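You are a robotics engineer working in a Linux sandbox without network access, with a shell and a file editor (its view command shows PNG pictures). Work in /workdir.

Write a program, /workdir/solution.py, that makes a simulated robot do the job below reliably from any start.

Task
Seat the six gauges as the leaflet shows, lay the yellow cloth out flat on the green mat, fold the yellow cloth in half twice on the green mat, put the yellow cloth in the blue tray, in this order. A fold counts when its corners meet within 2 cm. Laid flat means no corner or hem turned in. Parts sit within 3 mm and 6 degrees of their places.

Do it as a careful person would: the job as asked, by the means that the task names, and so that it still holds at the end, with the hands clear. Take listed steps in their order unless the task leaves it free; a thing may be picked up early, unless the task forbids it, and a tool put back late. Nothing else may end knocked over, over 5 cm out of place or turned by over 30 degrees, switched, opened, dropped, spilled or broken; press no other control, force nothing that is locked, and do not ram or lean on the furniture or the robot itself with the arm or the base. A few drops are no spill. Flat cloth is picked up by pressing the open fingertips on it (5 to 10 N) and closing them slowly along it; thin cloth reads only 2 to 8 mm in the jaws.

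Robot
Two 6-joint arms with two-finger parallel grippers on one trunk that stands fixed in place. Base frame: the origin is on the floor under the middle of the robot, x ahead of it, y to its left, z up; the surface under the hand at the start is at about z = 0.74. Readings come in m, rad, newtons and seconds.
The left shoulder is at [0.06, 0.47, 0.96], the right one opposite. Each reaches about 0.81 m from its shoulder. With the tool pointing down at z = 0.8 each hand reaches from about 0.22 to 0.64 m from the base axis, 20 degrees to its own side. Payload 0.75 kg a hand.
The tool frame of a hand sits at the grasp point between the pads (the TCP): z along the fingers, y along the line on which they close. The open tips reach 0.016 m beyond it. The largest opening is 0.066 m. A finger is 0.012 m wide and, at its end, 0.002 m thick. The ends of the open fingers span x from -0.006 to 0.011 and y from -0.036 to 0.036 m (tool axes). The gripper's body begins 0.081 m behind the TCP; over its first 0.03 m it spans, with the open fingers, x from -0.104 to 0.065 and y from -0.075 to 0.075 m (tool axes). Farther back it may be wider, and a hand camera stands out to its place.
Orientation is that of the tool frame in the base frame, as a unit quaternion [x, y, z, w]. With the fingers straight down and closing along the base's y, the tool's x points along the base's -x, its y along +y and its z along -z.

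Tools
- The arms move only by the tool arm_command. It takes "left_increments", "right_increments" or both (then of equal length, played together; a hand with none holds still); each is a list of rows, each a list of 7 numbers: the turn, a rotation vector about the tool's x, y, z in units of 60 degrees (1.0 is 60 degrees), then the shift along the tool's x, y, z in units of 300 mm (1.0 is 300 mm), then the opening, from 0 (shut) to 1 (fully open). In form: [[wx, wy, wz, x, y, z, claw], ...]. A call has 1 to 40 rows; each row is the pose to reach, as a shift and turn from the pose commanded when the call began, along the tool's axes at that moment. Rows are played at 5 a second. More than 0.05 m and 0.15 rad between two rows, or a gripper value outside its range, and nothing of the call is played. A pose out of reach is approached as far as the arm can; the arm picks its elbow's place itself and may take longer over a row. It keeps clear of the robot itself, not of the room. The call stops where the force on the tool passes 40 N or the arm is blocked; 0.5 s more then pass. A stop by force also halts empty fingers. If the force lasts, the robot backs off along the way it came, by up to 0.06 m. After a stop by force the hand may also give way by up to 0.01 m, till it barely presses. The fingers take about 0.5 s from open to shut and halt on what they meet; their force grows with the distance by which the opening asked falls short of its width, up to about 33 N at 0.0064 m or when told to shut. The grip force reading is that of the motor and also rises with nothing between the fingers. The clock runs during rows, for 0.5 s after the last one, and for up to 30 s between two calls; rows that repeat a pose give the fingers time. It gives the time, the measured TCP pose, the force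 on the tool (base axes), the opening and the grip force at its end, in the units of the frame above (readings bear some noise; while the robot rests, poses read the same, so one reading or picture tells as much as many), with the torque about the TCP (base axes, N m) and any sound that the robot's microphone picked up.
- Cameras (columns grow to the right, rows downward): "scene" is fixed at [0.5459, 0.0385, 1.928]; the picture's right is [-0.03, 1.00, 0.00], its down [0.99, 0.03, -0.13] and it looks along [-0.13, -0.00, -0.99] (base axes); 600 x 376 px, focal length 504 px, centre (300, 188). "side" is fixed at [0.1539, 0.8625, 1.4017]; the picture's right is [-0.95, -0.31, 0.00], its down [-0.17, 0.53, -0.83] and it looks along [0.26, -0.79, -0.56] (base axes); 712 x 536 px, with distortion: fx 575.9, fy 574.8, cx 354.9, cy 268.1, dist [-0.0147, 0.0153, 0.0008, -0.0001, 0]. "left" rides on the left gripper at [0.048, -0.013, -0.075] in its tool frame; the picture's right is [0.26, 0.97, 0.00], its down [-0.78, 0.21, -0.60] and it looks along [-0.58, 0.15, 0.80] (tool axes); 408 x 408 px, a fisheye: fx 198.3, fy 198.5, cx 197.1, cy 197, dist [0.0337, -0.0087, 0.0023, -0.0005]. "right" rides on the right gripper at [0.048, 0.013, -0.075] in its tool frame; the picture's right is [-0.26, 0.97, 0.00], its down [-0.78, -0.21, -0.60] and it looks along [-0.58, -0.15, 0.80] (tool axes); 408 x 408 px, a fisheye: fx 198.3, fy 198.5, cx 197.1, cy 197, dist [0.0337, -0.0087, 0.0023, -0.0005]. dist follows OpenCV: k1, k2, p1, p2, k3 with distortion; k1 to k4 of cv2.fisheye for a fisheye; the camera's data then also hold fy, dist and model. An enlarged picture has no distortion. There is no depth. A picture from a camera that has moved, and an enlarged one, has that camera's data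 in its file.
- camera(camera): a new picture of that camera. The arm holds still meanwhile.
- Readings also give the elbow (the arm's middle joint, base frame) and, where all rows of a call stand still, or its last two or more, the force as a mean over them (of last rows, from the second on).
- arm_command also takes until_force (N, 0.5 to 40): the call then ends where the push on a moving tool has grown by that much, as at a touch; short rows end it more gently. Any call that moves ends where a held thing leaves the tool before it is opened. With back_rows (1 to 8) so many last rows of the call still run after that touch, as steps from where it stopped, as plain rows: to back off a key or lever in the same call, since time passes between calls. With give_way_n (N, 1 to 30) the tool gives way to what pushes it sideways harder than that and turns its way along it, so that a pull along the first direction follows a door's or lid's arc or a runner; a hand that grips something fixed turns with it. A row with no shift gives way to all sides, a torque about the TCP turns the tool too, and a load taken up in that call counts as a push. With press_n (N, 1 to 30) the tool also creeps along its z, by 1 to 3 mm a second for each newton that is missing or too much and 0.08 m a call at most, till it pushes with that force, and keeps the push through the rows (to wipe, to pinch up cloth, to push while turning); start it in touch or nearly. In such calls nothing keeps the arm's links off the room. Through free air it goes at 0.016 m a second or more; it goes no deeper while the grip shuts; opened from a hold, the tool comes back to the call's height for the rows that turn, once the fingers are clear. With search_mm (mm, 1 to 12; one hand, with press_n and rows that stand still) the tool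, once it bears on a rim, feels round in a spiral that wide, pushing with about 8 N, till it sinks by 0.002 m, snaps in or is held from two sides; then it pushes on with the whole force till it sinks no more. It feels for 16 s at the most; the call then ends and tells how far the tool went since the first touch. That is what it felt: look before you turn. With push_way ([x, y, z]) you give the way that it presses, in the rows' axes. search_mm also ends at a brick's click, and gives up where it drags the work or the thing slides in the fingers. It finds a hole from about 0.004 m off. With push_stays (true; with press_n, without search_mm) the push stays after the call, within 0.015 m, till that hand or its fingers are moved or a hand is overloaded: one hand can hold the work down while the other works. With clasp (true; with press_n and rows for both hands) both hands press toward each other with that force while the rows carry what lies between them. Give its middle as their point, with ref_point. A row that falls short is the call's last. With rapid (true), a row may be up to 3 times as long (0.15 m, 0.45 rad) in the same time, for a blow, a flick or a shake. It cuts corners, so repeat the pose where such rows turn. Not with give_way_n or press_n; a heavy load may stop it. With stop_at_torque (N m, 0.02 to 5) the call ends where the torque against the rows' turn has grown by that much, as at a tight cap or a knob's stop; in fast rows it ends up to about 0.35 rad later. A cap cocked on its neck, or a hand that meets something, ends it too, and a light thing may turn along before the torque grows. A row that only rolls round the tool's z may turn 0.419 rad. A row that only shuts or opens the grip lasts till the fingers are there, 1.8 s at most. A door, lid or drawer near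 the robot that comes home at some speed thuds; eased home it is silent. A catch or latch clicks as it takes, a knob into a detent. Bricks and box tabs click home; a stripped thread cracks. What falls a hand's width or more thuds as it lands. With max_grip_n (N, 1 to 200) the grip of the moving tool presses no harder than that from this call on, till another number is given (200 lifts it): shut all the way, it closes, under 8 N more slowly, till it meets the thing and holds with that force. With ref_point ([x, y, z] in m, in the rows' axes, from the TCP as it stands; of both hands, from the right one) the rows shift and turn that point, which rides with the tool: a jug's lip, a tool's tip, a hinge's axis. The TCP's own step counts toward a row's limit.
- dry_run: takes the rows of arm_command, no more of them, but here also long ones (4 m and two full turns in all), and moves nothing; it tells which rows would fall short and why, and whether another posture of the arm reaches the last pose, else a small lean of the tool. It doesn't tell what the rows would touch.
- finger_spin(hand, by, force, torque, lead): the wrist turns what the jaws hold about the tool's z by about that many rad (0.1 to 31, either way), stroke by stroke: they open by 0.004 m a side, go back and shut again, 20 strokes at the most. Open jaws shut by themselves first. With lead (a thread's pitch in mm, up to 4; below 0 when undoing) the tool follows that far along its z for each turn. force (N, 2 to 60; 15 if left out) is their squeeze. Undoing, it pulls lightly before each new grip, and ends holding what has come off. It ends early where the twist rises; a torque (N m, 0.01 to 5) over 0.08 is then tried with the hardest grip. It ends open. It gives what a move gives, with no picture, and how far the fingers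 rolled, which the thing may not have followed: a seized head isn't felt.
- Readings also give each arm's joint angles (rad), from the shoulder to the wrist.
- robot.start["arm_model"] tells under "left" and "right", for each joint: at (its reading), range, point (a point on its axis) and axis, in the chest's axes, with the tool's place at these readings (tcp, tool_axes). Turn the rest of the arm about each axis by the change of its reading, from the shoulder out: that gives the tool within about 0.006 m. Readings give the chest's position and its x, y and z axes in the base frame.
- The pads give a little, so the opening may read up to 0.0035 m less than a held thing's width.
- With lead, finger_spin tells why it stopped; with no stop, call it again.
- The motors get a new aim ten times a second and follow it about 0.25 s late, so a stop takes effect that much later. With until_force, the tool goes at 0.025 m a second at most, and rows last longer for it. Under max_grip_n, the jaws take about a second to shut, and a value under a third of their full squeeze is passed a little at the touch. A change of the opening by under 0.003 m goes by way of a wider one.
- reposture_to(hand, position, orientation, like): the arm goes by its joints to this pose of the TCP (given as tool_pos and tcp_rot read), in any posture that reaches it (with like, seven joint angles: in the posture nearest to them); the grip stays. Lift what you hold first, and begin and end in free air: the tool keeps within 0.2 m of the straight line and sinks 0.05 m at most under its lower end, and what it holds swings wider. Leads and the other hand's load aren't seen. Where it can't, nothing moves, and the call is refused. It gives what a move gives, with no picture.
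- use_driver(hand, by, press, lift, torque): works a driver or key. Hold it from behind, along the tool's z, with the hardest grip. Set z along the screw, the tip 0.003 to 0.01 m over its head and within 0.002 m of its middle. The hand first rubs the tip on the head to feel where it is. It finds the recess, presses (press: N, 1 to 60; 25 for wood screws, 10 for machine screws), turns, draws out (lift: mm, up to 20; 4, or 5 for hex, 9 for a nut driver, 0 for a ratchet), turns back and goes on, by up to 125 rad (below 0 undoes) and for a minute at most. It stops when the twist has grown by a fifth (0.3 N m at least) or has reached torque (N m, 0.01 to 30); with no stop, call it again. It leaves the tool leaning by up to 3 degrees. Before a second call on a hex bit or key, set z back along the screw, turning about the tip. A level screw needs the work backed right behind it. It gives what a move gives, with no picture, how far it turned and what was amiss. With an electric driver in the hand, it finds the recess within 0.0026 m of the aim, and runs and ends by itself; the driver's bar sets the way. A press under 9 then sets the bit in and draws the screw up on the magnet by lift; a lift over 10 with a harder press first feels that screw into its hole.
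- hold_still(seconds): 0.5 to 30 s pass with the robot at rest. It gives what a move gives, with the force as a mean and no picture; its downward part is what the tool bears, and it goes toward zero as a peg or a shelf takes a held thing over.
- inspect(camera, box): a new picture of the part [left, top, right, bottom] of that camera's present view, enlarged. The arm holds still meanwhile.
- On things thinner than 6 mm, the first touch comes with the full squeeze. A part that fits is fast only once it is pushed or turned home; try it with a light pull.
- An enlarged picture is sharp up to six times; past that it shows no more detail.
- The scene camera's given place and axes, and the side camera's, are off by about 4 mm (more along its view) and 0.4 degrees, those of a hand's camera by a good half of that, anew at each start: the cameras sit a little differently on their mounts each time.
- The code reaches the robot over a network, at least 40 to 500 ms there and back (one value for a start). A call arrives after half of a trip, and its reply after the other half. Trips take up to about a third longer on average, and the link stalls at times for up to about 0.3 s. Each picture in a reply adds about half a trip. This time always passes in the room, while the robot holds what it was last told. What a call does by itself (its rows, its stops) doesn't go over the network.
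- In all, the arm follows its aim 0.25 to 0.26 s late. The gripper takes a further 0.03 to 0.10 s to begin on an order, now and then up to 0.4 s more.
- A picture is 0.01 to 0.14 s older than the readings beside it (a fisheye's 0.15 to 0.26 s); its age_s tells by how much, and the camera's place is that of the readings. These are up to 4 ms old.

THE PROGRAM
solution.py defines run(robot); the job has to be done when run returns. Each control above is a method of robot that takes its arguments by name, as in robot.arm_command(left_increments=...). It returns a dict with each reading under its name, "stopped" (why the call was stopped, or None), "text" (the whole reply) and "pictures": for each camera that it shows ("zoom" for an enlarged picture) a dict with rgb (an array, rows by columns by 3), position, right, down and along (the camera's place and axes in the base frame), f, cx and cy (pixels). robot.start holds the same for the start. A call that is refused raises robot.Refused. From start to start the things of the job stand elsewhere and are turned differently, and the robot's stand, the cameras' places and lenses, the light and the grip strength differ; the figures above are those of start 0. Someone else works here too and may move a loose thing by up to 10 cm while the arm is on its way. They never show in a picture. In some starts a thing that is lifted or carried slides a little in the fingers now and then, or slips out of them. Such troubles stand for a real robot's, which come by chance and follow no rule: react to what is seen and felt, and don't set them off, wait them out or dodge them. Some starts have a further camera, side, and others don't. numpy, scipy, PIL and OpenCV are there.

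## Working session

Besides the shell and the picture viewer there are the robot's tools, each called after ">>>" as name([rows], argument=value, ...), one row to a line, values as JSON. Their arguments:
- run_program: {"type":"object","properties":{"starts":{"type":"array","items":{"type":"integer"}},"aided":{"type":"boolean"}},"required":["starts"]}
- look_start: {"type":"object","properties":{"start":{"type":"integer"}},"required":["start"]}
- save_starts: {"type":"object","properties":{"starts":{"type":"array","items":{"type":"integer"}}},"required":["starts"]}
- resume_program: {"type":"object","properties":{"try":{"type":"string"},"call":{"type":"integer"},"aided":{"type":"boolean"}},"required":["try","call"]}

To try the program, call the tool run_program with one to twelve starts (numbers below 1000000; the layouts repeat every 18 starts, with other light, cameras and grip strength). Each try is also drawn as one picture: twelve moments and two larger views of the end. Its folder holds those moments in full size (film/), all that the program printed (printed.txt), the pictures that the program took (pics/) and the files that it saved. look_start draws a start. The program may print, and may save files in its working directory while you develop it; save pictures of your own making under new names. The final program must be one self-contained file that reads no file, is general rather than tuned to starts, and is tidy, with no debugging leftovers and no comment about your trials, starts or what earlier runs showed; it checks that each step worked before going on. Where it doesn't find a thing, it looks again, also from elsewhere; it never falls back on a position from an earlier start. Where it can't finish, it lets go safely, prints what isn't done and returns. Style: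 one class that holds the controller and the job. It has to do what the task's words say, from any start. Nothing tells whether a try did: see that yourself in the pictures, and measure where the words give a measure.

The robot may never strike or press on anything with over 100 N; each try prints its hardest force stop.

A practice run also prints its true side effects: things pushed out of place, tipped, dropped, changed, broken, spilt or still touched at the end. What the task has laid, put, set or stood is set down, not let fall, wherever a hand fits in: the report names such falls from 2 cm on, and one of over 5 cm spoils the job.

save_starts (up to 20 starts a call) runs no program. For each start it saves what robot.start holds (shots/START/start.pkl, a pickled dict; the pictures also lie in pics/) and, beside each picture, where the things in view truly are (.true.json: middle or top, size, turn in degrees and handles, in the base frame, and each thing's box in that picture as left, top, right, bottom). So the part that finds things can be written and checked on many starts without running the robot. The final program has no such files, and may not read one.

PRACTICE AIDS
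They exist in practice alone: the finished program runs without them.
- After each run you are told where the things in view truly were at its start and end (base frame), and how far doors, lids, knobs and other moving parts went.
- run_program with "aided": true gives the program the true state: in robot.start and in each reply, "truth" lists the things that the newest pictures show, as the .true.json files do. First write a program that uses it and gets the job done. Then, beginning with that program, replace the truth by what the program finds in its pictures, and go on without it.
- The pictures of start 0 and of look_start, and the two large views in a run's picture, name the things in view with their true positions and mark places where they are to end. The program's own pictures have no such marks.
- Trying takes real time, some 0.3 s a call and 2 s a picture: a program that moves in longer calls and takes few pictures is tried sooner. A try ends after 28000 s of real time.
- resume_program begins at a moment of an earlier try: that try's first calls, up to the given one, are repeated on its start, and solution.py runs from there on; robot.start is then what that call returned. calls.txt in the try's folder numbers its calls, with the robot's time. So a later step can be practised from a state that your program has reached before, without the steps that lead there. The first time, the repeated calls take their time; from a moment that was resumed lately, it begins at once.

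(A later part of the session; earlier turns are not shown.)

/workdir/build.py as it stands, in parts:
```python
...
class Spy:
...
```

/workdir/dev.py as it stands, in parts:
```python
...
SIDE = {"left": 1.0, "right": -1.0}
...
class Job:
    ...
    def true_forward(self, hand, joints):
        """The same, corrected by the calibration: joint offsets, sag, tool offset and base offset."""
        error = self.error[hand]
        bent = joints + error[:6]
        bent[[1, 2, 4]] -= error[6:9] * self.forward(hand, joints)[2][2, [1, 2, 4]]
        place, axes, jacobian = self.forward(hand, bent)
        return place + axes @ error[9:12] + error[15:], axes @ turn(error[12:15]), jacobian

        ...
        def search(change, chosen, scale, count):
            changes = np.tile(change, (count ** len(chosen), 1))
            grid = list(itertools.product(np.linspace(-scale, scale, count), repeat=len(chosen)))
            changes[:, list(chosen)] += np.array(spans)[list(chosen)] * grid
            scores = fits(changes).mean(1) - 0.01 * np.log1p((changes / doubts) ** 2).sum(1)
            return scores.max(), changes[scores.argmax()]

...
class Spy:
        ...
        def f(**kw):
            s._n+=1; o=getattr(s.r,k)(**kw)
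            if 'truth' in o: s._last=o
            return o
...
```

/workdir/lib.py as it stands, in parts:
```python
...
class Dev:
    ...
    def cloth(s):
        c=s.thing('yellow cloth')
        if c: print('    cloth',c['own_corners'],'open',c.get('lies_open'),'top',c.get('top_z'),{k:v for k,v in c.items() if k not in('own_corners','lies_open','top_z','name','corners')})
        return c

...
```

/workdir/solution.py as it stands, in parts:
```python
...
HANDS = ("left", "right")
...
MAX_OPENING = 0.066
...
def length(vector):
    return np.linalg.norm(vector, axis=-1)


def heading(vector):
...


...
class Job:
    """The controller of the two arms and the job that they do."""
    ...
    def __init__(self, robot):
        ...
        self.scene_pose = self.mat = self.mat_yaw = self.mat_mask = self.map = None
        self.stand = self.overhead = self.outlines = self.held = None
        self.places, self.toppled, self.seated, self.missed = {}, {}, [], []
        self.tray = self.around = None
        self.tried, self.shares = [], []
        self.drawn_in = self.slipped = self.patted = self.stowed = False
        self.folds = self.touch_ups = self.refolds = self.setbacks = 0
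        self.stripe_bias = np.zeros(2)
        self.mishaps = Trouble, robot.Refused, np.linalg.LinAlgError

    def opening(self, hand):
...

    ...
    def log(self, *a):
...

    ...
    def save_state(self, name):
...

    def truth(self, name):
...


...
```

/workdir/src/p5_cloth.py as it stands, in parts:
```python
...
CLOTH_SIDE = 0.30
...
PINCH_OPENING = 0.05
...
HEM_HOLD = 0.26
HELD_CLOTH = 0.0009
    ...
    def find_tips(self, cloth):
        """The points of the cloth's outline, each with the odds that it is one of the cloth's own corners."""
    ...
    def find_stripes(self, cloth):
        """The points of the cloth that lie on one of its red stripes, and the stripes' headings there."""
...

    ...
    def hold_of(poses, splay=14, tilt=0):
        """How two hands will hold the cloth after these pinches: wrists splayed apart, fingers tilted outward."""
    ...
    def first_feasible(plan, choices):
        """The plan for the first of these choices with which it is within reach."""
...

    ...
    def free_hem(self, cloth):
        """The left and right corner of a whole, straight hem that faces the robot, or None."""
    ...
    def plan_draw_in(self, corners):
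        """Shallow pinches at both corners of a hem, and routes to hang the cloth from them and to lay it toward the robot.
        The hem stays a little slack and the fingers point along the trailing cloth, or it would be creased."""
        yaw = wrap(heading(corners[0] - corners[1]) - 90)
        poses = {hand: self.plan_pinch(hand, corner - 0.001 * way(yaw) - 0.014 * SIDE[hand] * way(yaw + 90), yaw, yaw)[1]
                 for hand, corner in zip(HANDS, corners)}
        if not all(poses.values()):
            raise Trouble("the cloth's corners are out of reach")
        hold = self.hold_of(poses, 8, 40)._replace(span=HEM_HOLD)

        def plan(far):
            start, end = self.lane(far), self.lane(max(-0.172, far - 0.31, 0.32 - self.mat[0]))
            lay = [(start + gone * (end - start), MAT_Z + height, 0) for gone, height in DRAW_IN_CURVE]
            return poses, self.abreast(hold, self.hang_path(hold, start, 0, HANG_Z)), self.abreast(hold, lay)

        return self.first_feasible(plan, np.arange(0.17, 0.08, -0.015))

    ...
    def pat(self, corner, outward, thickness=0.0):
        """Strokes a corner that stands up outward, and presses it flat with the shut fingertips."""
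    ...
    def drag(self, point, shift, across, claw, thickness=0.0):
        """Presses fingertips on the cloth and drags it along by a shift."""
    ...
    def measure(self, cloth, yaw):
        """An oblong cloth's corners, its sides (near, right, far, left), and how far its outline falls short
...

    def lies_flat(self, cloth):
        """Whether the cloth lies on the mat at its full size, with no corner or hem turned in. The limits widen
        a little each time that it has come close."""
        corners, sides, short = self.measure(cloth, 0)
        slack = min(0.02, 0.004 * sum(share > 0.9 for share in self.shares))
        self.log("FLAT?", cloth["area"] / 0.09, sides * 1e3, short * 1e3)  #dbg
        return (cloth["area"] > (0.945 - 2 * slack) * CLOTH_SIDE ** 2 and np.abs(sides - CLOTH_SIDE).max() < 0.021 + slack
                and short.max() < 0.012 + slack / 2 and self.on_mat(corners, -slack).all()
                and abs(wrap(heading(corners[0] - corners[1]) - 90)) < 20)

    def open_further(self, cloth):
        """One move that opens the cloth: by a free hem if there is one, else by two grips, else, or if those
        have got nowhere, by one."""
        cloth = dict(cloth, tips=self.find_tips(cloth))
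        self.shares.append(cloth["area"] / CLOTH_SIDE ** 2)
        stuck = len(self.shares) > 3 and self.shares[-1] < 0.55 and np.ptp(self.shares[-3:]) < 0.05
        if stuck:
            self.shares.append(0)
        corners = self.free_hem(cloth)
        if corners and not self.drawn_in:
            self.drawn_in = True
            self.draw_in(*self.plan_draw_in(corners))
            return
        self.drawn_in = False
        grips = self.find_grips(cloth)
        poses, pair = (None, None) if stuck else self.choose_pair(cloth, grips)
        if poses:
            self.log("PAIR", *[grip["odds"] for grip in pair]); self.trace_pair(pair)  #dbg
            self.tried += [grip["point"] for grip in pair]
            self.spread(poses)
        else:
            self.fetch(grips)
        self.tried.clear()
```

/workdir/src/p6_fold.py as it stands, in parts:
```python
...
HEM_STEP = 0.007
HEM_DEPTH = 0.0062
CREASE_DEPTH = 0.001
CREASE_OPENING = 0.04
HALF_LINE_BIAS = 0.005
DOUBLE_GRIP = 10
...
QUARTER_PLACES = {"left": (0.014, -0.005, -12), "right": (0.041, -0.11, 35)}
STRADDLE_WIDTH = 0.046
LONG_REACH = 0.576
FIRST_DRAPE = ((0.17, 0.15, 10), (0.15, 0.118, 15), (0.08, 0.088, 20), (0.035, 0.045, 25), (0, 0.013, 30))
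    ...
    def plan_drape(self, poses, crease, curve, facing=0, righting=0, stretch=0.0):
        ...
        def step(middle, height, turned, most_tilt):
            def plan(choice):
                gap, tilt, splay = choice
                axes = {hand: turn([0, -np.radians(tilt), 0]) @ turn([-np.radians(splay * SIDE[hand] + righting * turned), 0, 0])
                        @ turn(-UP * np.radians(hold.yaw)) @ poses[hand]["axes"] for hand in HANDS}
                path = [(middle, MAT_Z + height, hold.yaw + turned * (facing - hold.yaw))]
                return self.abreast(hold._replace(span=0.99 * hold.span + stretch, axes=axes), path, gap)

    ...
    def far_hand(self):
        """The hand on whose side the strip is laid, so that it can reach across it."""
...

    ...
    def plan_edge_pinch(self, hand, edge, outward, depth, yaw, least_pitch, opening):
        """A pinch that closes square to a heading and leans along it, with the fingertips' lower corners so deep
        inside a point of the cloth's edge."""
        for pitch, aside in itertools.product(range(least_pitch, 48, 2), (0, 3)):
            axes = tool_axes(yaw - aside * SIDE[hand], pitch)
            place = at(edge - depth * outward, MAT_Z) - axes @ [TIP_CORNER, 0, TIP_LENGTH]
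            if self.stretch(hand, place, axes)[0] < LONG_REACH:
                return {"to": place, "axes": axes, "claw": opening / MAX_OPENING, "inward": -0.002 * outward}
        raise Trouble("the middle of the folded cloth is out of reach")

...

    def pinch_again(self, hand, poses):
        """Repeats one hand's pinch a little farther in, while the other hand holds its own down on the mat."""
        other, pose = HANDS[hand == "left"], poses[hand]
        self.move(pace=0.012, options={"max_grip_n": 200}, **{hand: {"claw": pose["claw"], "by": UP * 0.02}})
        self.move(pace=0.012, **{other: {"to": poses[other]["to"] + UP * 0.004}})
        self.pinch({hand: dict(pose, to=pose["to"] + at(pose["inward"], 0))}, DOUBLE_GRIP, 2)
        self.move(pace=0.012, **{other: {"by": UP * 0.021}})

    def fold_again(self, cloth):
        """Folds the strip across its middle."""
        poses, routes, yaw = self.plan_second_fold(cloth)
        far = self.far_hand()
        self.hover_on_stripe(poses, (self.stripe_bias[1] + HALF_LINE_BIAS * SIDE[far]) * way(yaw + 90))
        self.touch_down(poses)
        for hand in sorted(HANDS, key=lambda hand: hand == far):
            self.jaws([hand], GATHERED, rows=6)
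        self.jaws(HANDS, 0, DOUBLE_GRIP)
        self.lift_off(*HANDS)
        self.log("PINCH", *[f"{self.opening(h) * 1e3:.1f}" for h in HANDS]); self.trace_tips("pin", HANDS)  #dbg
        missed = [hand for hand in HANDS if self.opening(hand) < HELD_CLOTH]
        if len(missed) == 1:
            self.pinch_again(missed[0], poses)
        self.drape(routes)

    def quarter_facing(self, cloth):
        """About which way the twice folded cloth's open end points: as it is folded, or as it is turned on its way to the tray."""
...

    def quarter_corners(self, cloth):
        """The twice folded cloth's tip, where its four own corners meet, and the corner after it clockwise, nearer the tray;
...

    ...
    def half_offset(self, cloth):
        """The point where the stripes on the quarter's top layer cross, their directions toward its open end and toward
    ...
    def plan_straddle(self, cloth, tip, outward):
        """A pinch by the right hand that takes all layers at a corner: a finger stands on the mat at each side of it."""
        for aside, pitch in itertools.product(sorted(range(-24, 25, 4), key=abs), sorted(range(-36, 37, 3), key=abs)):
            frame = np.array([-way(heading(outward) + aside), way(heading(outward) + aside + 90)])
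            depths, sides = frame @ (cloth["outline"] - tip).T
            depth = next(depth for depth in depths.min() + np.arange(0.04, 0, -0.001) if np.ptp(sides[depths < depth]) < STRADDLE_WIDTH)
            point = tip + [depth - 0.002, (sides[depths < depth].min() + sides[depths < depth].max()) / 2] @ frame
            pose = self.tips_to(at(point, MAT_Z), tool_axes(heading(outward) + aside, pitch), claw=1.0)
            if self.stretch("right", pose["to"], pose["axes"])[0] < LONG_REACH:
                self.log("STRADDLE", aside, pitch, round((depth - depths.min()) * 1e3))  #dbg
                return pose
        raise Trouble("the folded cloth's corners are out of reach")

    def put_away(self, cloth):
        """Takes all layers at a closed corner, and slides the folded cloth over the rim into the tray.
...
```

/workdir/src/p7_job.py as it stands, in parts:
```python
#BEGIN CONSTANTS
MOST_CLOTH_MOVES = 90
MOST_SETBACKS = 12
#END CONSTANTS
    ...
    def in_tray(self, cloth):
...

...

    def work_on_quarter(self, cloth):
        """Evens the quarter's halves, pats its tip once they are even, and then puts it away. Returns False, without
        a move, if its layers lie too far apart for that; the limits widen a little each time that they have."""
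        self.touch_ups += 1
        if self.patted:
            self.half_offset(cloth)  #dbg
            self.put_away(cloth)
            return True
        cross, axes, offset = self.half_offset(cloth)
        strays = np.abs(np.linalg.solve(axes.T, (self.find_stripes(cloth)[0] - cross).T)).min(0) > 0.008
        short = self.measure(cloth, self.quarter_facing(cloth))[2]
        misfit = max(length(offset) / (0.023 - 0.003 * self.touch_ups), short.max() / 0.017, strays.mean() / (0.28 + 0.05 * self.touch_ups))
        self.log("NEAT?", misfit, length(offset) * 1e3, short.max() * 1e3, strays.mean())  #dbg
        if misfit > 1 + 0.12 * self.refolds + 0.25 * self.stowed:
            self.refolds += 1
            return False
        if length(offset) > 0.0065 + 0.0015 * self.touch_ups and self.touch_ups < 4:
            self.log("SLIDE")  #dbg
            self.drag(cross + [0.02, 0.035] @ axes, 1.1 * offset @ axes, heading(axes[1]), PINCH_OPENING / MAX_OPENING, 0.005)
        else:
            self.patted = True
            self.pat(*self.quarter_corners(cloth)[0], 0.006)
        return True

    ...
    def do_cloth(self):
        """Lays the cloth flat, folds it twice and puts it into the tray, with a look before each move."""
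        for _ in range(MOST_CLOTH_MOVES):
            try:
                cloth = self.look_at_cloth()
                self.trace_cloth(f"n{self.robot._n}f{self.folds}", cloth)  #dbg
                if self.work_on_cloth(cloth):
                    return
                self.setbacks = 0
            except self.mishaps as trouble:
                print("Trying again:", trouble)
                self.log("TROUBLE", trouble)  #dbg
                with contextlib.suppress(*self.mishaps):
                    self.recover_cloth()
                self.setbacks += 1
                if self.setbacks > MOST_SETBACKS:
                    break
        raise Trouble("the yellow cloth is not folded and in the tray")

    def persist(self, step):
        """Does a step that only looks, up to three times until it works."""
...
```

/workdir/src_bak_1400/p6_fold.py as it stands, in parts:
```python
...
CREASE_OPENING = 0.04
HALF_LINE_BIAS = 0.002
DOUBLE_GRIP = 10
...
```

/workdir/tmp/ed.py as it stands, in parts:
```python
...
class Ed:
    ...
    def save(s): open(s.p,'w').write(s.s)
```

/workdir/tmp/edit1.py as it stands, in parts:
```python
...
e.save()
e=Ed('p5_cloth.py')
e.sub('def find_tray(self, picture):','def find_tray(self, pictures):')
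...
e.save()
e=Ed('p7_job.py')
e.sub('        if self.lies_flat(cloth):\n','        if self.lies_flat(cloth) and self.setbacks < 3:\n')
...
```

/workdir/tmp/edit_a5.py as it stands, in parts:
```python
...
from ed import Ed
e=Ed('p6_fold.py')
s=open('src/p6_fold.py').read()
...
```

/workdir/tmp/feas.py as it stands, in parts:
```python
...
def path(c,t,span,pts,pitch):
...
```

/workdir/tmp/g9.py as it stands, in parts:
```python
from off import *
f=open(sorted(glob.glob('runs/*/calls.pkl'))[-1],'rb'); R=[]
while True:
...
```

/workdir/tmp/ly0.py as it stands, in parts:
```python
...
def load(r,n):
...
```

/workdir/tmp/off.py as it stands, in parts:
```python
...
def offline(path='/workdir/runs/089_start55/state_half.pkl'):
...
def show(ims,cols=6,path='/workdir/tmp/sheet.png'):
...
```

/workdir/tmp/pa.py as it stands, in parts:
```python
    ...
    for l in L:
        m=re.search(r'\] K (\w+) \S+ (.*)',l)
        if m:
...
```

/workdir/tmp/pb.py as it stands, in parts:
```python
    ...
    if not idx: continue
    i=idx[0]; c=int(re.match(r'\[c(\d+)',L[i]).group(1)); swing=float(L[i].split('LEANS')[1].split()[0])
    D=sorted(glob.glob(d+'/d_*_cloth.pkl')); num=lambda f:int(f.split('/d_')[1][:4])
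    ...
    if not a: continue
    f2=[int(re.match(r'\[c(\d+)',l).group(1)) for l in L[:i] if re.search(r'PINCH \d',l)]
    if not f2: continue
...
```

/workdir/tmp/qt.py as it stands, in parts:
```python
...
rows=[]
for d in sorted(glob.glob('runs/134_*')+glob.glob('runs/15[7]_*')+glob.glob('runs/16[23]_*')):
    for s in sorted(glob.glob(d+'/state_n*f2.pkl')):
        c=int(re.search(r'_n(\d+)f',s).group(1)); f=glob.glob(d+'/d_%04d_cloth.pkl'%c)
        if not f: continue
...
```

View /workdir/tmp/sheet.png

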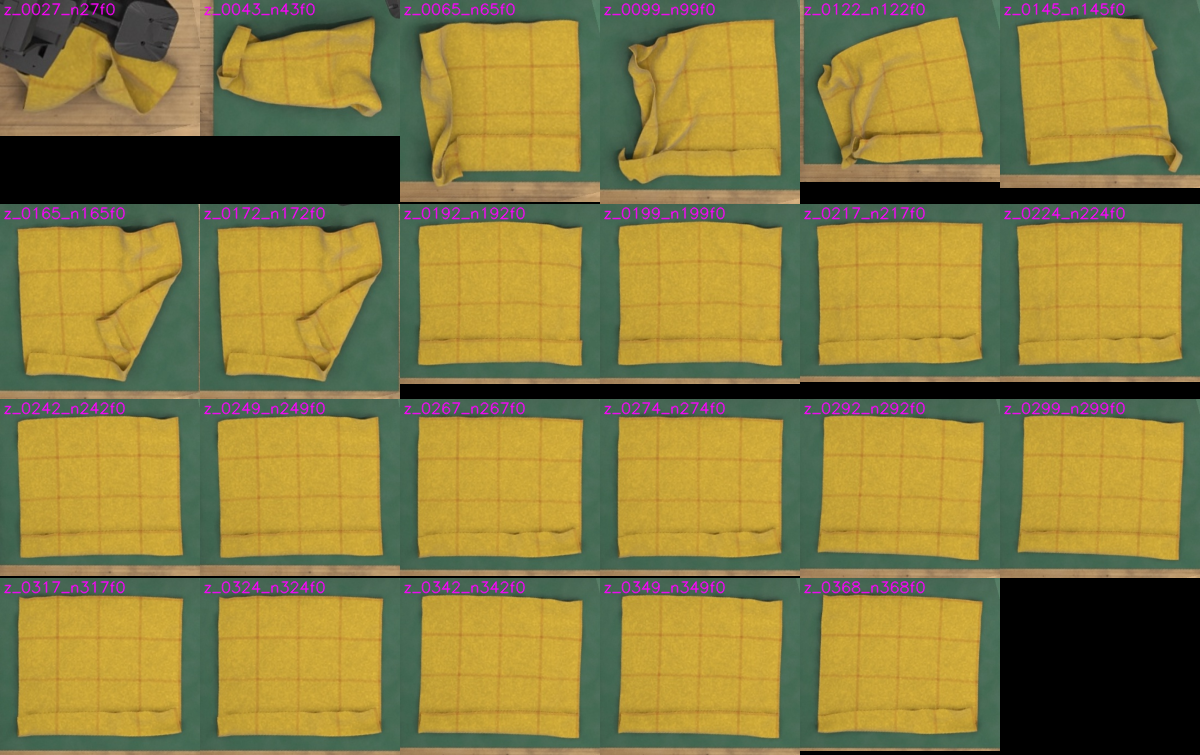

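```bash
cd /workdir && cp -r src src_bak_1550 && cat > tmp/edit.py <<'E'
import sys; sys.path.insert(0,'tmp'); from ed import Ed
e=Ed('p5_cloth.py')
e.sub('''        hold = self.hold_of(poses, 8, 40)._replace(span=HEM_HOLD)

        def plan(far):
            start, end''','''
        def plan(choice):
            tilt, far = choice
            hold = self.hold_of(poses, 8, tilt)._replace(span=HEM_HOLD)
            start, end''')
e.sub("return self.first_feasible(plan, np.arange(0.17, 0.08, -0.015))","return self.first_feasible(plan, itertools.product((40, 34, 28, 20), np.arange(0.17, 0.08, -0.015)))")
e.sub('''(cloth["area"] > (0.945 - 2 * slack) * CLOTH_SIDE ** 2 and np.abs(sides - CLOTH_SIDE).max() < 0.021 + slack
                and short.max() < 0.012 + slack / 2''','''(cloth["area"] > (0.94 - 2 * slack) * CLOTH_SIDE ** 2 and np.abs(sides - CLOTH_SIDE).max() < 0.023 + slack
                and short.max() < 0.0135 + slack / 2''')
e.sub("stuck = len(self.shares) > 3 and self.shares[-1] < 0.55 and np.ptp(self.shares[-3:]) < 0.05",
      "count = 3 if self.shares[-1] < 0.55 else 6\n        stuck = len(self.shares) > count and np.ptp(self.shares[-count:]) < 0.05")
e.save()
e=Ed('p6_fold.py')
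e.rep('pinch_again','')
e.sub('''        missed = [hand for hand in HANDS if self.opening(hand) < HELD_CLOTH]
        if len(missed) == 1:
            self.pinch_again(missed[0], poses)
''','')
e.sub(', "inward": -0.002 * outward}','}')
e.sub('HEM_DEPTH = 0.0062','HEM_DEPTH = 0.005'); e.sub('HALF_LINE_BIAS = 0.005','HALF_LINE_BIAS = 0.002')
e.sub('STRADDLE_WIDTH = 0.046','STRADDLE_WIDTH = 0.046\nDRAG_LAG = {"left": (0.002, 0.006), "right": (0.006, 0.002)}')
e.sub("depth = next(depth for depth in depths.min() + np.arange(0.04, 0, -0.001) if np.ptp(sides[depths < depth]) < STRADDLE_WIDTH)",
      "depth = max(depth for depth in depths.min() + np.arange(0.001, 0.04, 0.001) if np.ptp(sides[depths < depth]) < STRADDLE_WIDTH)")
e.save()
e=Ed('p7_job.py')
e.sub('MOST_CLOTH_MOVES = 90\n','LAST_REFOLD_TIME = 2700\nTIME_LIMIT = 3500\n')
e.rep('work_on_quarter','''    def is_neat(self, cloth, cross, axes, offset):
        """Whether the quarter's layers lie close enough together to go on with it. The limits widen a little with each refold."""
        strays = np.abs(np.linalg.solve(axes.T, (self.find_stripes(cloth)[0] - cross).T)).min(0) > 0.008
        short = self.measure(cloth, self.quarter_facing(cloth))[2]
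        misfit = max(length(offset) / (0.023 - 0.003 * self.touch_ups), self.stowed * offset.max() / 0.0085,
                     short.max() / 0.018, strays.mean() / (0.3 + 0.05 * self.touch_ups))
        self.log("NEAT?", misfit, length(offset) * 1e3, short.max() * 1e3, strays.mean())  #dbg
        return misfit < 1 + 0.1 * self.refolds or self.reading["time_s"] > LAST_REFOLD_TIME

    def work_on_quarter(self, cloth):
        """Evens the quarter's halves, allowing for the lag of the lower one on its way to the tray, pats its tip,
        and puts it away. Returns False, without a move, if its layers lie too far apart for that."""
        self.touch_ups += 1
        if self.patted:
            self.half_offset(cloth)  #dbg
            self.put_away(cloth)
            return True
        cross, axes, offset = self.half_offset(cloth)
        if not self.stowed:
            offset += DRAG_LAG[self.far_hand()]
        if not self.is_neat(cloth, cross, axes, offset):
            self.refolds += 1
            return False
        if length(offset) > 0.0065 + 0.0015 * self.touch_ups and self.touch_ups < 4 and not self.stowed:
            self.log("SLIDE")  #dbg
            self.drag(cross + [0.02, 0.035] @ axes, 1.1 * offset @ axes, heading(axes[1]), PINCH_OPENING / MAX_OPENING, 0.005)
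        else:
            self.patted = True
            self.pat(*self.quarter_corners(cloth)[0], 0.006)
        return True
''')
e.sub("        for _ in range(MOST_CLOTH_MOVES):\n","        while self.reading[\"time_s\"] < TIME_LIMIT and self.setbacks <= MOST_SETBACKS:\n")
e.sub('''                if self.setbacks > MOST_SETBACKS:
                    break
''','')
e.save()
E
python3 tmp/edit.py && sed -i 's/Trouble, robot.Refused, np.linalg.LinAlgError/Trouble, robot.Refused, ValueError, LookupError, cv2.error/' src/init.txt && cat > exp/e70.py <<'E'
import time
class Dev(Job):
    cap=1650
    def true_gap(self):
        k=np.array(self.truth("yellow cloth")["own_corners"]); return round(length(k[:,None]-k).max()*1e3),round(length(k[:,None,:2]-k[:,:2]).max()*1e3)
    def look_at_cloth(self):
        if time.time()-self._t>self.cap and self.folds==0: self.log('OUT OF TIME'); raise TimeoutError
        return Job.look_at_cloth(self)
    def is_quarter(self,cloth):
        ok=Job.is_quarter(self,cloth)
        if self.truth("yellow cloth"): self.log('TRUEGAP',self.touch_ups,ok,self.in_tray(cloth),*self.true_gap())
        return ok
    def fold_once(self,cloth):
        self.log('FOLD1'); Job.fold_once(self,cloth)
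    def fold_again(self,cloth):
        if self.truth("yellow cloth"): self.k0=np.array(self.truth("yellow cloth")['own_corners'])
        Job.fold_again(self,cloth)
    def seat_gauges(self): self.persist(self.look_at_gauges)
    def do_cloth(self):
        self.log('GAUGES DONE',len(self.seated)); self.save_state('seated'); Job.do_cloth(self); self.log('ALL DONE')
def run(robot):
    j=Dev(Spy(robot)); j.log('go')
    with contextlib.suppress(TimeoutError): j.run()
E
python3 build.py && cat > tmp/di.py <<'E'
import sys,time; sys.path.insert(0,'tmp')
from off import *
for c in (165,192,217):
    j=offline('/workdir/runs/163_start113/state_n%df0.pkl'%c); cl=pickle.load(open('runs/163_start113/d_%04d_cloth.pkl'%c,'rb'))['cloth']
    cl=dict(cl,tips=j.find_tips(cl)); co=j.free_hem(cl); t=time.time()
    p,h,l=j.plan_draw_in(co); print(c,time.time()-t,[np.degrees(np.arccos(-l[k][-1]['axes'][2,2])).round() for k in HANDS],l['left'][0]['to'].round(3),l['left'][-1]['to'].round(3))
E
python3 tmp/di.py; python3 build.py final && python3 -m py_compile solution.py && wc solution.py && awk 'length>150' solution.py | wc -l; grep -n "self.log\|trace_\|dump\|truth" solution.py
```

```text
165 0.5402958393096924 [np.float64(16.0), np.float64(21.0)] [0.612 0.192 1.032] [0.315 0.189 0.766]
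192 0.5307967662811279 [np.float64(16.0), np.float64(21.0)] [0.612 0.192 1.032] [0.315 0.189 0.766]
217 0.5266497135162354 [np.float64(16.0), np.float64(21.0)] [0.612 0.192 1.032] [0.315 0.189 0.766]
  2238  14793 128715 solution.py
0
```

```bash
cd /workdir && grep -n "calls.pkl" -A1 src/dbg.py | cut -c1-420; grep -B14 -A12 -E "PINCH [0-9]" runs/162_start98/log.txt | tail -27 | cut -c1-210
```

```text
12:        with open("calls.pkl", "ab") as f:
13-            for h in rows: pickle.dump(dict(h=h, aim=self.inverse(h, *self.aim[h], self.read_joints(h), true=False), q=self.read_joints(h), J=self.forward(h, self.read_joints(h))[2], F=r[h + "_ft_force"], T=r[h + "_torque"], opt=options, stopped=r["stopped"]), f)
[c655 t1135 w1592] mv 16 l:[0.325,-0.064,0.797] e[-2.3,0.3,2.0] F[-7,23,6] w40.4 g0.1 r:[0.48,-0.063,0.796] e[0.5,-0.8,0.5] F[0,0,4] w49.6 g0.1
[c656 t1135 w1593] locate left 0.29 [-0.7 -0.9 1.9] [-0.323 0.068 -0.0201]
[c657 t1135 w1593] locate right 0.54 [-1.3093 0.1642 -1.3243] [-0.1857 -0.2757 0.1116]
[c657 t1135 w1593] stripe 0.002 0.0386
[c657 t1135 w1593] recentre left [-0. 4.5]
[c657 t1135 w1593] stripe -0.001 0.02999
[c657 t1135 w1593] recentre right [-0.0045 1.5 ]
[c658 t1137 w1595] mv 4 l:[0.33,-0.06,0.764] e[2.8,-0.6,-0.9] F[1,-3,5] w40.4 g0.0 r:[0.48,-0.06,0.768] e[0.7,0.7,2.4] F[-12,-12,6] w49.6 g0.1
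[c659 t1139 w1598] mv 5 l:[0.332,-0.061,0.76] e[4.3,-1.4,-4.6] F[-8,22,14] w40.0 g0.6 r:[0.481,-0.057,0.763] e[1.4,3.5,-2.8] F[2,0,13] w50.4 g1.7 {'press_n': 6.5, 'push_way': [0.48480962024608604, 0.0, 0.874619
[c660 t1142 w1604] mv 8 l:[0.334,-0.062,0.761] e[6.4,-2.5,-4.4] F[-1,2,10] w4.4 g1.7 {'max_grip_n': 200}
[c661 t1144 w1609] mv 8 r:[0.482,-0.055,0.763] e[2.2,5.6,-2.4] F[1,0,1] w3.6 g1.7 {'max_grip_n': 200} stopped in row 7 (right hand): the held thing left the tool; the commanded pose is now the measured one
[c662 t1145 w1612] mv 4 r:[0.482,-0.055,0.764] e[0.4,0.7,0.6] F[-9,-10,2] w3.2 g0.4 {'max_grip_n': 200}
[c663 t1146 w1615] mv 3 l:[0.334,-0.062,0.761] e[6.5,-2.9,-4.1] F[3,-15,-2] w2.8 g11.1 r:[0.483,-0.054,0.764] e[1.3,1.6,1.1] F[-5,-7,2] w2.0 g11.3 {'max_grip_n': 10}
[c664 t1148 w1618] mv 4 l:[0.335,-0.064,0.792] e[6.8,-4.5,1.6] F[7,-22,-10] w2.4 g11.1 r:[0.484,-0.054,0.792] e[2.4,1.5,3.5] F[-2,-2,-8] w2.0 g11.1
[c664 t1148 w1618] PINCH 2.4 2.0
[c667 t1148 w1620] K pinched 0.44 [-25, -170, 4] [-24, -158, 6] [-31, 91, 10] [-25, 76, 3]
[c668 t1153 w1630] mv 21 l:[0.478,0.053,0.91] e[-0.6,-4.1,3.1] F[-6,6,0] w2.4 g10.8 r:[0.562,-0.068,0.905] e[0.1,-1.5,-2.4] F[-5,-3,3] w1.6 g11.0
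[c669 t1153 w1631] K hanging 0.09 [55, -18, 1] [62, -24, 20] [93, -23, 33] [85, -29, 47]
[c670 t1157 w1640] mv 14 l:[0.334,-0.055,0.776] e[5.7,-6.5,4.5] F[-5,16,5] w2.4 g10.7 r:[0.416,-0.169,0.773] e[3.4,1.9,-0.9] F[12,10,-8] w1.6 g10.9
[c671 t1159 w1643] mv 3 l:[0.334,-0.055,0.777] e[6.1,-6.2,4.8] F[1,-2,0] w16.8 g0.0 r:[0.416,-0.168,0.773] e[3.1,2.2,-1.0] F[12,9,-7] w16.0 g0.0 {'max_grip_n': 200}
[c672 t1160 w1646] mv 5 l:[0.337,-0.053,0.776] e[4.7,-7.7,2.6] F[5,-15,-10] w32.8 g0.0 r:[0.419,-0.165,0.776] e[1.5,2.2,1.2] F[-11,-9,4] w32.8 g0.1
[c673 t1162 w1649] mv 6 l:[0.326,-0.046,0.846] e[1.5,-6.6,3.9] F[2,-2,-8] w32.8 g0.1 r:[0.415,-0.168,0.846] e[1.7,0.8,-0.6] F[-2,-1,-9] w32.8 g0.1
[c674 t1164 w1650] mv 3 l:[0.326,-0.046,0.846] e[1.8,-5.9,4.4] F[0,3,-9] w0.0 g20.1 r:[0.415,-0.168,0.848] e[2.2,1.3,1.6] F[4,2,-7] w0.0 g20.4 {'max_grip_n': 200}
[c675 t1169 w1652] mv 20 l:[0.151,0.224,1.054] e[0.5,3.9,-5.6] F[5,-12,4] w0.0 g20.5 r:[0.153,-0.219,1.059] e[3.2,0.8,-1.3] F[5,11,5] w0.0 g20.4
[c676 t1169 w1652] tray [ 0.6314 -0.3634] 0 (0.19999995827674866, 0.2019999921321869)
[c677 t1169 w1653] dump cloth
[c677 t1169 w1653] CLOTH n677f2 area 0.2667 rect [163.8 168.7] 40
```

```bash
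cd /workdir && cat > tmp/tl.py <<'E'
import sys,re; sys.path.insert(0,'tmp')
from off import *
rows=[]
for d in sorted(glob.glob('runs/15[7]_*')+glob.glob('runs/16[23]_*')):
    L=open(d+'/log.txt').read().split('\n')
    C=[]
    with open(d+'/calls.pkl','rb') as f:
        while True:
            try: C.append(pickle.load(f))
            except EOFError: break
    # map log lines to call records
    recs={}; n=0
    for i,l in enumerate(L):
        if '  mv ' in l or '] mv ' in l:
            k=len(re.findall(r' [lr]:\[',l)); recs[i]={c['h']:c for c in C[n:n+k]}; n+=k
    cn=lambda l:int(re.match(r'\[c(\d+)',l).group(1))
    for i,l in enumerate(L):
        if not re.search(r'PINCH \d',l): continue
        p=max(k for k in recs if k<i and 'press_n' in L[k]); pre=max(k for k in recs if k<p)
        S_=sorted(glob.glob(d+'/state_n*f?.pkl'),key=lambda s:int(re.search(r'_n(\d+)f',s).group(1)))
        num=lambda s:int(re.search(r'_n(\d+)f',s).group(1))
        after=[s for s in S_ if num(s)>cn(l)]
        if not after: continue
        j=offline(after[0]); far=j.far_hand(); near=HANDS[far=='left']
        def tilt(k,h):
            A=j.true_forward(h,recs[k][h]['q'])[1]; y=A[:,1]*np.sign(A[1,1])*SIDE[far]   # toward far side = lower half
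            return np.degrees(np.arcsin(y[2]))
        K={m.group(1):np.array([eval(x) for x in re.findall(r'\[.*?\]',m.group(2))],float) for x_ in L[i:i+9] for m in [re.search(r'\] K (\w+) \S+ (.*)',x_)] if m}
        dz=np.nan
        if 'hanging' in K and 'pinched' in K:
            low=(K['pinched'][:,1]-K['pinched'][:,1].mean())*SIDE[far]>0
            dz=K['hanging'][~low,2].mean()-K['hanging'][low,2].mean()
        q=[x for x in L[i:i+40] if '] QK' in x][:1]; al=hm=np.nan
        if q:
            v=np.array([[float(t) for t in g.split()] for g in re.findall(r'\((.*?)\)',q[0])]); al,hm=(v[:2].mean(0)-v[2:].mean(0))[:2]
        T=recs[p][far]['T']; 
        rows.append((far[0],d[5:].replace('_start','/'),l.split('PINCH')[1].split()[::(1 if far=='left' else -1)],tilt(pre,far),tilt(p,far),tilt(pre,near),tilt(p,near),dz,al,hm))
for r in sorted(rows,key=lambda r:(r[0],r[4])): print(r[0],r[1].ljust(8),'%4s %4s'%tuple(r[2]),'far %5.1f %5.1f near %5.1f %5.1f | dz %4.0f along %4.0f hem %4.0f'%r[3:])
E
python3 tmp/tl.py
```

```text
l 162/106   2.2  0.0 far  -0.1  -0.7 near  -0.0   0.1 | dz  nan along  nan hem  nan
l 157/84    2.5  2.2 far  -0.1  -0.7 near   0.0   0.2 | dz    8 along   -2 hem   21
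l 162/106   2.2  2.0 far   0.1  -0.6 near  -0.2  -0.1 | dz   40 along   30 hem    6
l 162/104   1.3  2.2 far  -0.3  -0.5 near   0.2   0.4 | dz    8 along   -5 hem   12
l 162/106   1.3  6.5 far   0.2  -0.4 near   0.1   0.2 | dz    0 along    0 hem    6
l 162/104   0.0  2.2 far   0.3  -0.4 near   0.1   0.4 | dz  nan along  nan hem  nan
l 157/95    1.9  2.2 far   0.3  -0.4 near   0.3   0.2 | dz   26 along   18 hem  -35
l 157/86    2.2  2.2 far   0.1  -0.3 near   0.2   0.6 | dz    9 along   -1 hem    2
l 162/102   2.4  2.7 far   0.4  -0.3 near  -0.1   0.0 | dz    6 along   -1 hem   14
l 157/86    0.0  2.2 far  -0.1  -0.2 near   0.1   0.5 | dz  nan along  nan hem  nan
l 157/91    2.2  2.2 far   0.4  -0.1 near  -0.2   0.4 | dz    6 along   -2 hem   -5
l 162/102   2.0  2.0 far   0.2  -0.1 near  -0.1   0.1 | dz    4 along  -10 hem    4
l 157/84    2.5  2.2 far   0.4   0.1 near  -0.0   0.2 | dz    0 along  nan hem  nan
l 157/91    0.0  2.2 far   0.6   0.2 near  -0.1  -0.1 | dz  nan along  nan hem  nan
r 163/114   0.0  2.0 far   0.2  -0.7 near  -0.1   0.1 | dz  nan along    6 hem   -5
r 157/89    1.6  2.1 far   0.2  -0.7 near   0.2   0.0 | dz   40 along   18 hem    2
r 162/100   0.0  2.0 far   0.4  -0.6 near  -0.0  -0.1 | dz  nan along  nan hem  nan
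r 163/117   1.4  2.0 far   0.2  -0.6 near   0.0   0.0 | dz   13 along  nan hem  nan
r 162/98    2.0  2.4 far  -0.0  -0.5 near   0.3  -0.0 | dz   30 along   14 hem  -20
r 163/118   2.1  0.0 far   0.2  -0.4 near  -0.0  -0.1 | dz  nan along  nan hem  nan
r 162/100   0.4  2.4 far   0.0  -0.4 near   0.2   0.3 | dz  nan along  nan hem  nan
r 163/116   0.8  2.0 far   0.1  -0.3 near   0.0   0.1 | dz  nan along  nan hem  nan
r 163/108   2.4  2.8 far   0.2  -0.3 near   0.2   0.4 | dz    4 along  -12 hem   23
r 163/112   0.0  2.2 far  -0.3  -0.3 near   0.2   0.1 | dz  nan along  nan hem  nan
r 162/100   0.8  2.4 far   0.3  -0.3 near   0.0   0.3 | dz  nan along  nan hem  nan
r 162/101   2.2  2.5 far   0.2  -0.3 near   0.1  -0.2 | dz   47 along  nan hem  nan
r 157/87    2.4  3.2 far   0.3  -0.3 near   0.1  -0.0 | dz    5 along   -8 hem    4
r 162/103   1.9  1.9 far   0.3  -0.3 near   0.2  -0.0 | dz    0 along   -5 hem   13
r 163/115   2.2  2.2 far   0.5  -0.2 near   0.2   0.4 | dz   14 along    4 hem   -2
r 157/90    2.3  5.5 far   0.2  -0.2 near  -0.3  -0.2 | dz   -0 along  -15 hem   10
r 162/99    2.3  6.6 far   0.2  -0.2 near   0.0  -0.1 | dz   -0 along  -10 hem    4
r 157/92    2.4  1.8 far   0.3  -0.2 near   0.6   0.4 | dz    9 along  -13 hem    6
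r 163/119   2.4  3.2 far   0.4  -0.2 near   0.2   0.2 | dz   40 along  nan hem  nan
r 162/99    0.0  2.0 far   0.2  -0.2 near  -0.1   0.1 | dz  nan along  nan hem  nan
r 162/105   8.2  1.6 far   0.4  -0.2 near   0.1   0.1 | dz   28 along   15 hem    7
r 162/107   1.6  2.2 far   0.5  -0.1 near   0.4   0.4 | dz    4 along   -6 hem    3
r 163/111   1.6  0.0 far   0.3  -0.1 near   0.5   0.5 | dz  nan along  nan hem  nan
r 162/97    2.0  3.5 far   0.5  -0.1 near   0.3   0.5 | dz   18 along   12 hem  -16
r 157/93    2.3  8.7 far   0.4  -0.1 near   0.4   0.2 | dz    4 along   -6 hem    3
r 162/103   2.6  2.2 far   0.5  -0.1 near   0.2   0.1 | dz   18 along   10 hem   10
r 162/97    8.7  2.0 far   0.5  -0.0 near   0.1   0.1 | dz   25 along    6 hem    4
r 162/101   1.6  0.0 far   0.5  -0.0 near   0.0  -0.2 | dz  nan along  nan hem  nan
r 162/97    0.6  1.7 far   0.7   0.1 near   0.4  -0.1 | dz  nan along  nan hem  nan
r 157/94    2.4  1.9 far   0.5   0.6 near  -1.1  -0.5 | dz   23 along    9 hem   -7
r 163/112   2.2  0.0 far   0.6   0.7 near  -0.8  -1.2 | dz  nan along   14 hem   18
```

```bash
cd /workdir && cat >> tmp/tl.py <<'E'
E
python3 - <<'E'
import re
s=open('/workdir/tmp/tl.py').read()
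s=s.replace("        rows.append(","""        def ee(k,h):
            m=re.search(r' %s:\\[.*?\\] e\\[(.*?)\\]'%h[0],L[k]); return np.array(eval(m.group(1))) if m else None
        pos=lambda k,h:j.true_forward(h,recs[k][h]['q'])[0]*1e3
        ks=[k for k in recs if p<=k<i]; last=ks[-2]
        sh=[-(pos(b,h)-pos(a,h))[1]*SIDE[far] for h in (far,near) for a,b in ((pre,p),(p,last))]
        dzs=[(pos(p,h)-pos(pre,h))[2] for h in (far,near)]
        pics=[sorted(f for f in glob.glob(d+'/z_*_pin%s.jpg'%h[0]) if cn(l)<=int(f.split('/z_')[1][:4])<=cn(l)+3) for h in (far,near)]
        if dz==dz: EX.append((al if al==al else dz-10,hm,far[0],d[5:].replace('_start','/'),np.round(sh,1),np.round(dzs,1),round(-ee(pre,far)[1]*SIDE[far],1),round(-ee(pre,near)[1]*SIDE[far],1),pics))
        rows.append(""").replace("rows=[]","rows=[];EX=[]")
s=s[:s.index("for r in sorted(rows")]+'''
EX.sort(key=lambda r:r[0]); ims=[]
for r in EX:
    print(*r[:-1])
    if r[-1][0] and r[-1][1]:
        im=np.vstack([cv2.resize(cv2.imread(p[0])[...,::-1],(190,150)) for p in r[-1]]).copy(); cv2.putText(im,'%s %d %s'%(r[2],r[0],r[1]),(3,14),0,.5,(255,0,255),1); ims.append(im)
show(ims,8)
'''
open('/workdir/tmp/tl2.py','w').write(s)
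E
python3 tmp/tl2.py
```

```text
-15.0 10.0 r 157/90 [ 1.9  3.4 -1.6  0. ] [-0.5 -8.1] 1.6 -3.1
-13.0 6.0 r 157/92 [ 4.1  0.6 -0.7 -1. ] [-3.  -4.3] -1.6 -1.5
-12.5 23.0 r 163/108 [ 2.7  0.3 -2.  -1.6] [-2.  -2.6] -1.2 1.6
-9.5 nan l 157/84 [ 0.9  2.4 -2.4 -2.7] [-1.9 -0.3] -1.9 -0.8
-9.5 4.5 l 162/102 [ 1.9  3.3 -0.6 -1.7] [-1.3 -1. ] 0.3 1.3
-9.5 4.5 r 162/99 [ 2.8  5.4 -1.8 -0.9] [-3.1 -1. ] 0.6 0.0
-7.5 4.5 r 157/87 [ 3.7  1.1 -0.7 -2.4] [-3.9 -1.9] 0.4 1.9
-6.5 3.0 r 157/93 [ 3.3  5.4 -1.  -1.1] [-1.3 -3. ] 0.7 1.7
-6.5 3.0 r 162/107 [ 3.4 -0.4 -1.8 -0.4] [-2.2 -0.5] 0.1 -0.0
-5.0 13.0 r 162/103 [ 2.5  3.4 -0.2 -1.9] [-3.4 -0.7] 2.4 -0.4
-5.0 12.5 l 162/104 [ 1.8  1.  -2.2 -2.4] [-4.5 -0.7] 1.2 -0.4
-2.5 -5.0 l 157/91 [ 2.2  0.9 -3.4 -1.9] [-4.4 -2.1] -1.0 0.1
-1.5 21.0 l 157/84 [ 2.9 -0.7 -0.8 -2.1] [-1.8 -0. ] 0.6 3.4
-1.0 2.0 l 157/86 [ 1.1  1.5 -2.6 -1.7] [-1.7 -0.7] -0.3 0.9
-1.0 14.0 l 162/102 [ 3.2  1.8 -1.3 -0.5] [-1.  -0.2] -1.3 2.1
0.5 5.5 l 162/106 [ 3.1  3.4 -0.6 -3.5] [-3.  -0.5] -0.0 0.7
3.0 nan r 163/117 [ 4.5  0.  -0.9 -0.8] [-2.8 -5.1] 0.3 -0.6
4.0 -2.0 r 163/115 [ 3.2  3.4 -2.3 -0.7] [-5.9 -0.8] 0.2 1.0
6.5 4.5 r 162/97 [ 2.5  1.8 -1.5 -0.9] [-0.3 -2. ] 1.3 2.0
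9.0 -7.0 r 157/94 [ 0.9  4.1 -2.5 -0.5] [-4.6 -3.9] 1.6 1.3
9.5 9.5 r 162/103 [ 2.2  0.1 -1.   1.3] [-2.6 -4.2] 0.9 0.6
11.5 -16.5 r 162/97 [ 2.8  2.  -2.2 -0.6] [-1.6 -3.3] 0.6 -0.7
14.0 -20.5 r 162/98 [ 2.8  3.7 -0.8 -1.5] [-5.2 -3.7] 0.7 -0.6
15.0 7.0 r 162/105 [ 2.6  0.4 -0.7 -2.1] [-3.4 -2. ] 2.1 0.9
18.0 -35.0 l 157/95 [ 2.9  0.5 -0.8 -0.5] [-2.2 -5. ] 2.4 1.0
18.5 2.5 r 157/89 [ 6.1  0.7 -1.3 -0.8] [-3.3 -1.3] 0.4 2.0
29.5 nan r 163/119 [ 2.4  3.3 -0.2 -2.7] [-1.2 -3. ] 0.7 -2.8
30.0 5.5 l 162/106 [ 3.6  0.1 -0.6 -2.2] [-2.5 -3. ] -1.5 -0.8
37.0 nan r 162/101 [ 3.3  0.3 -0.7 -1.3] [-4.9 -5.2] 0.5 1.0
```

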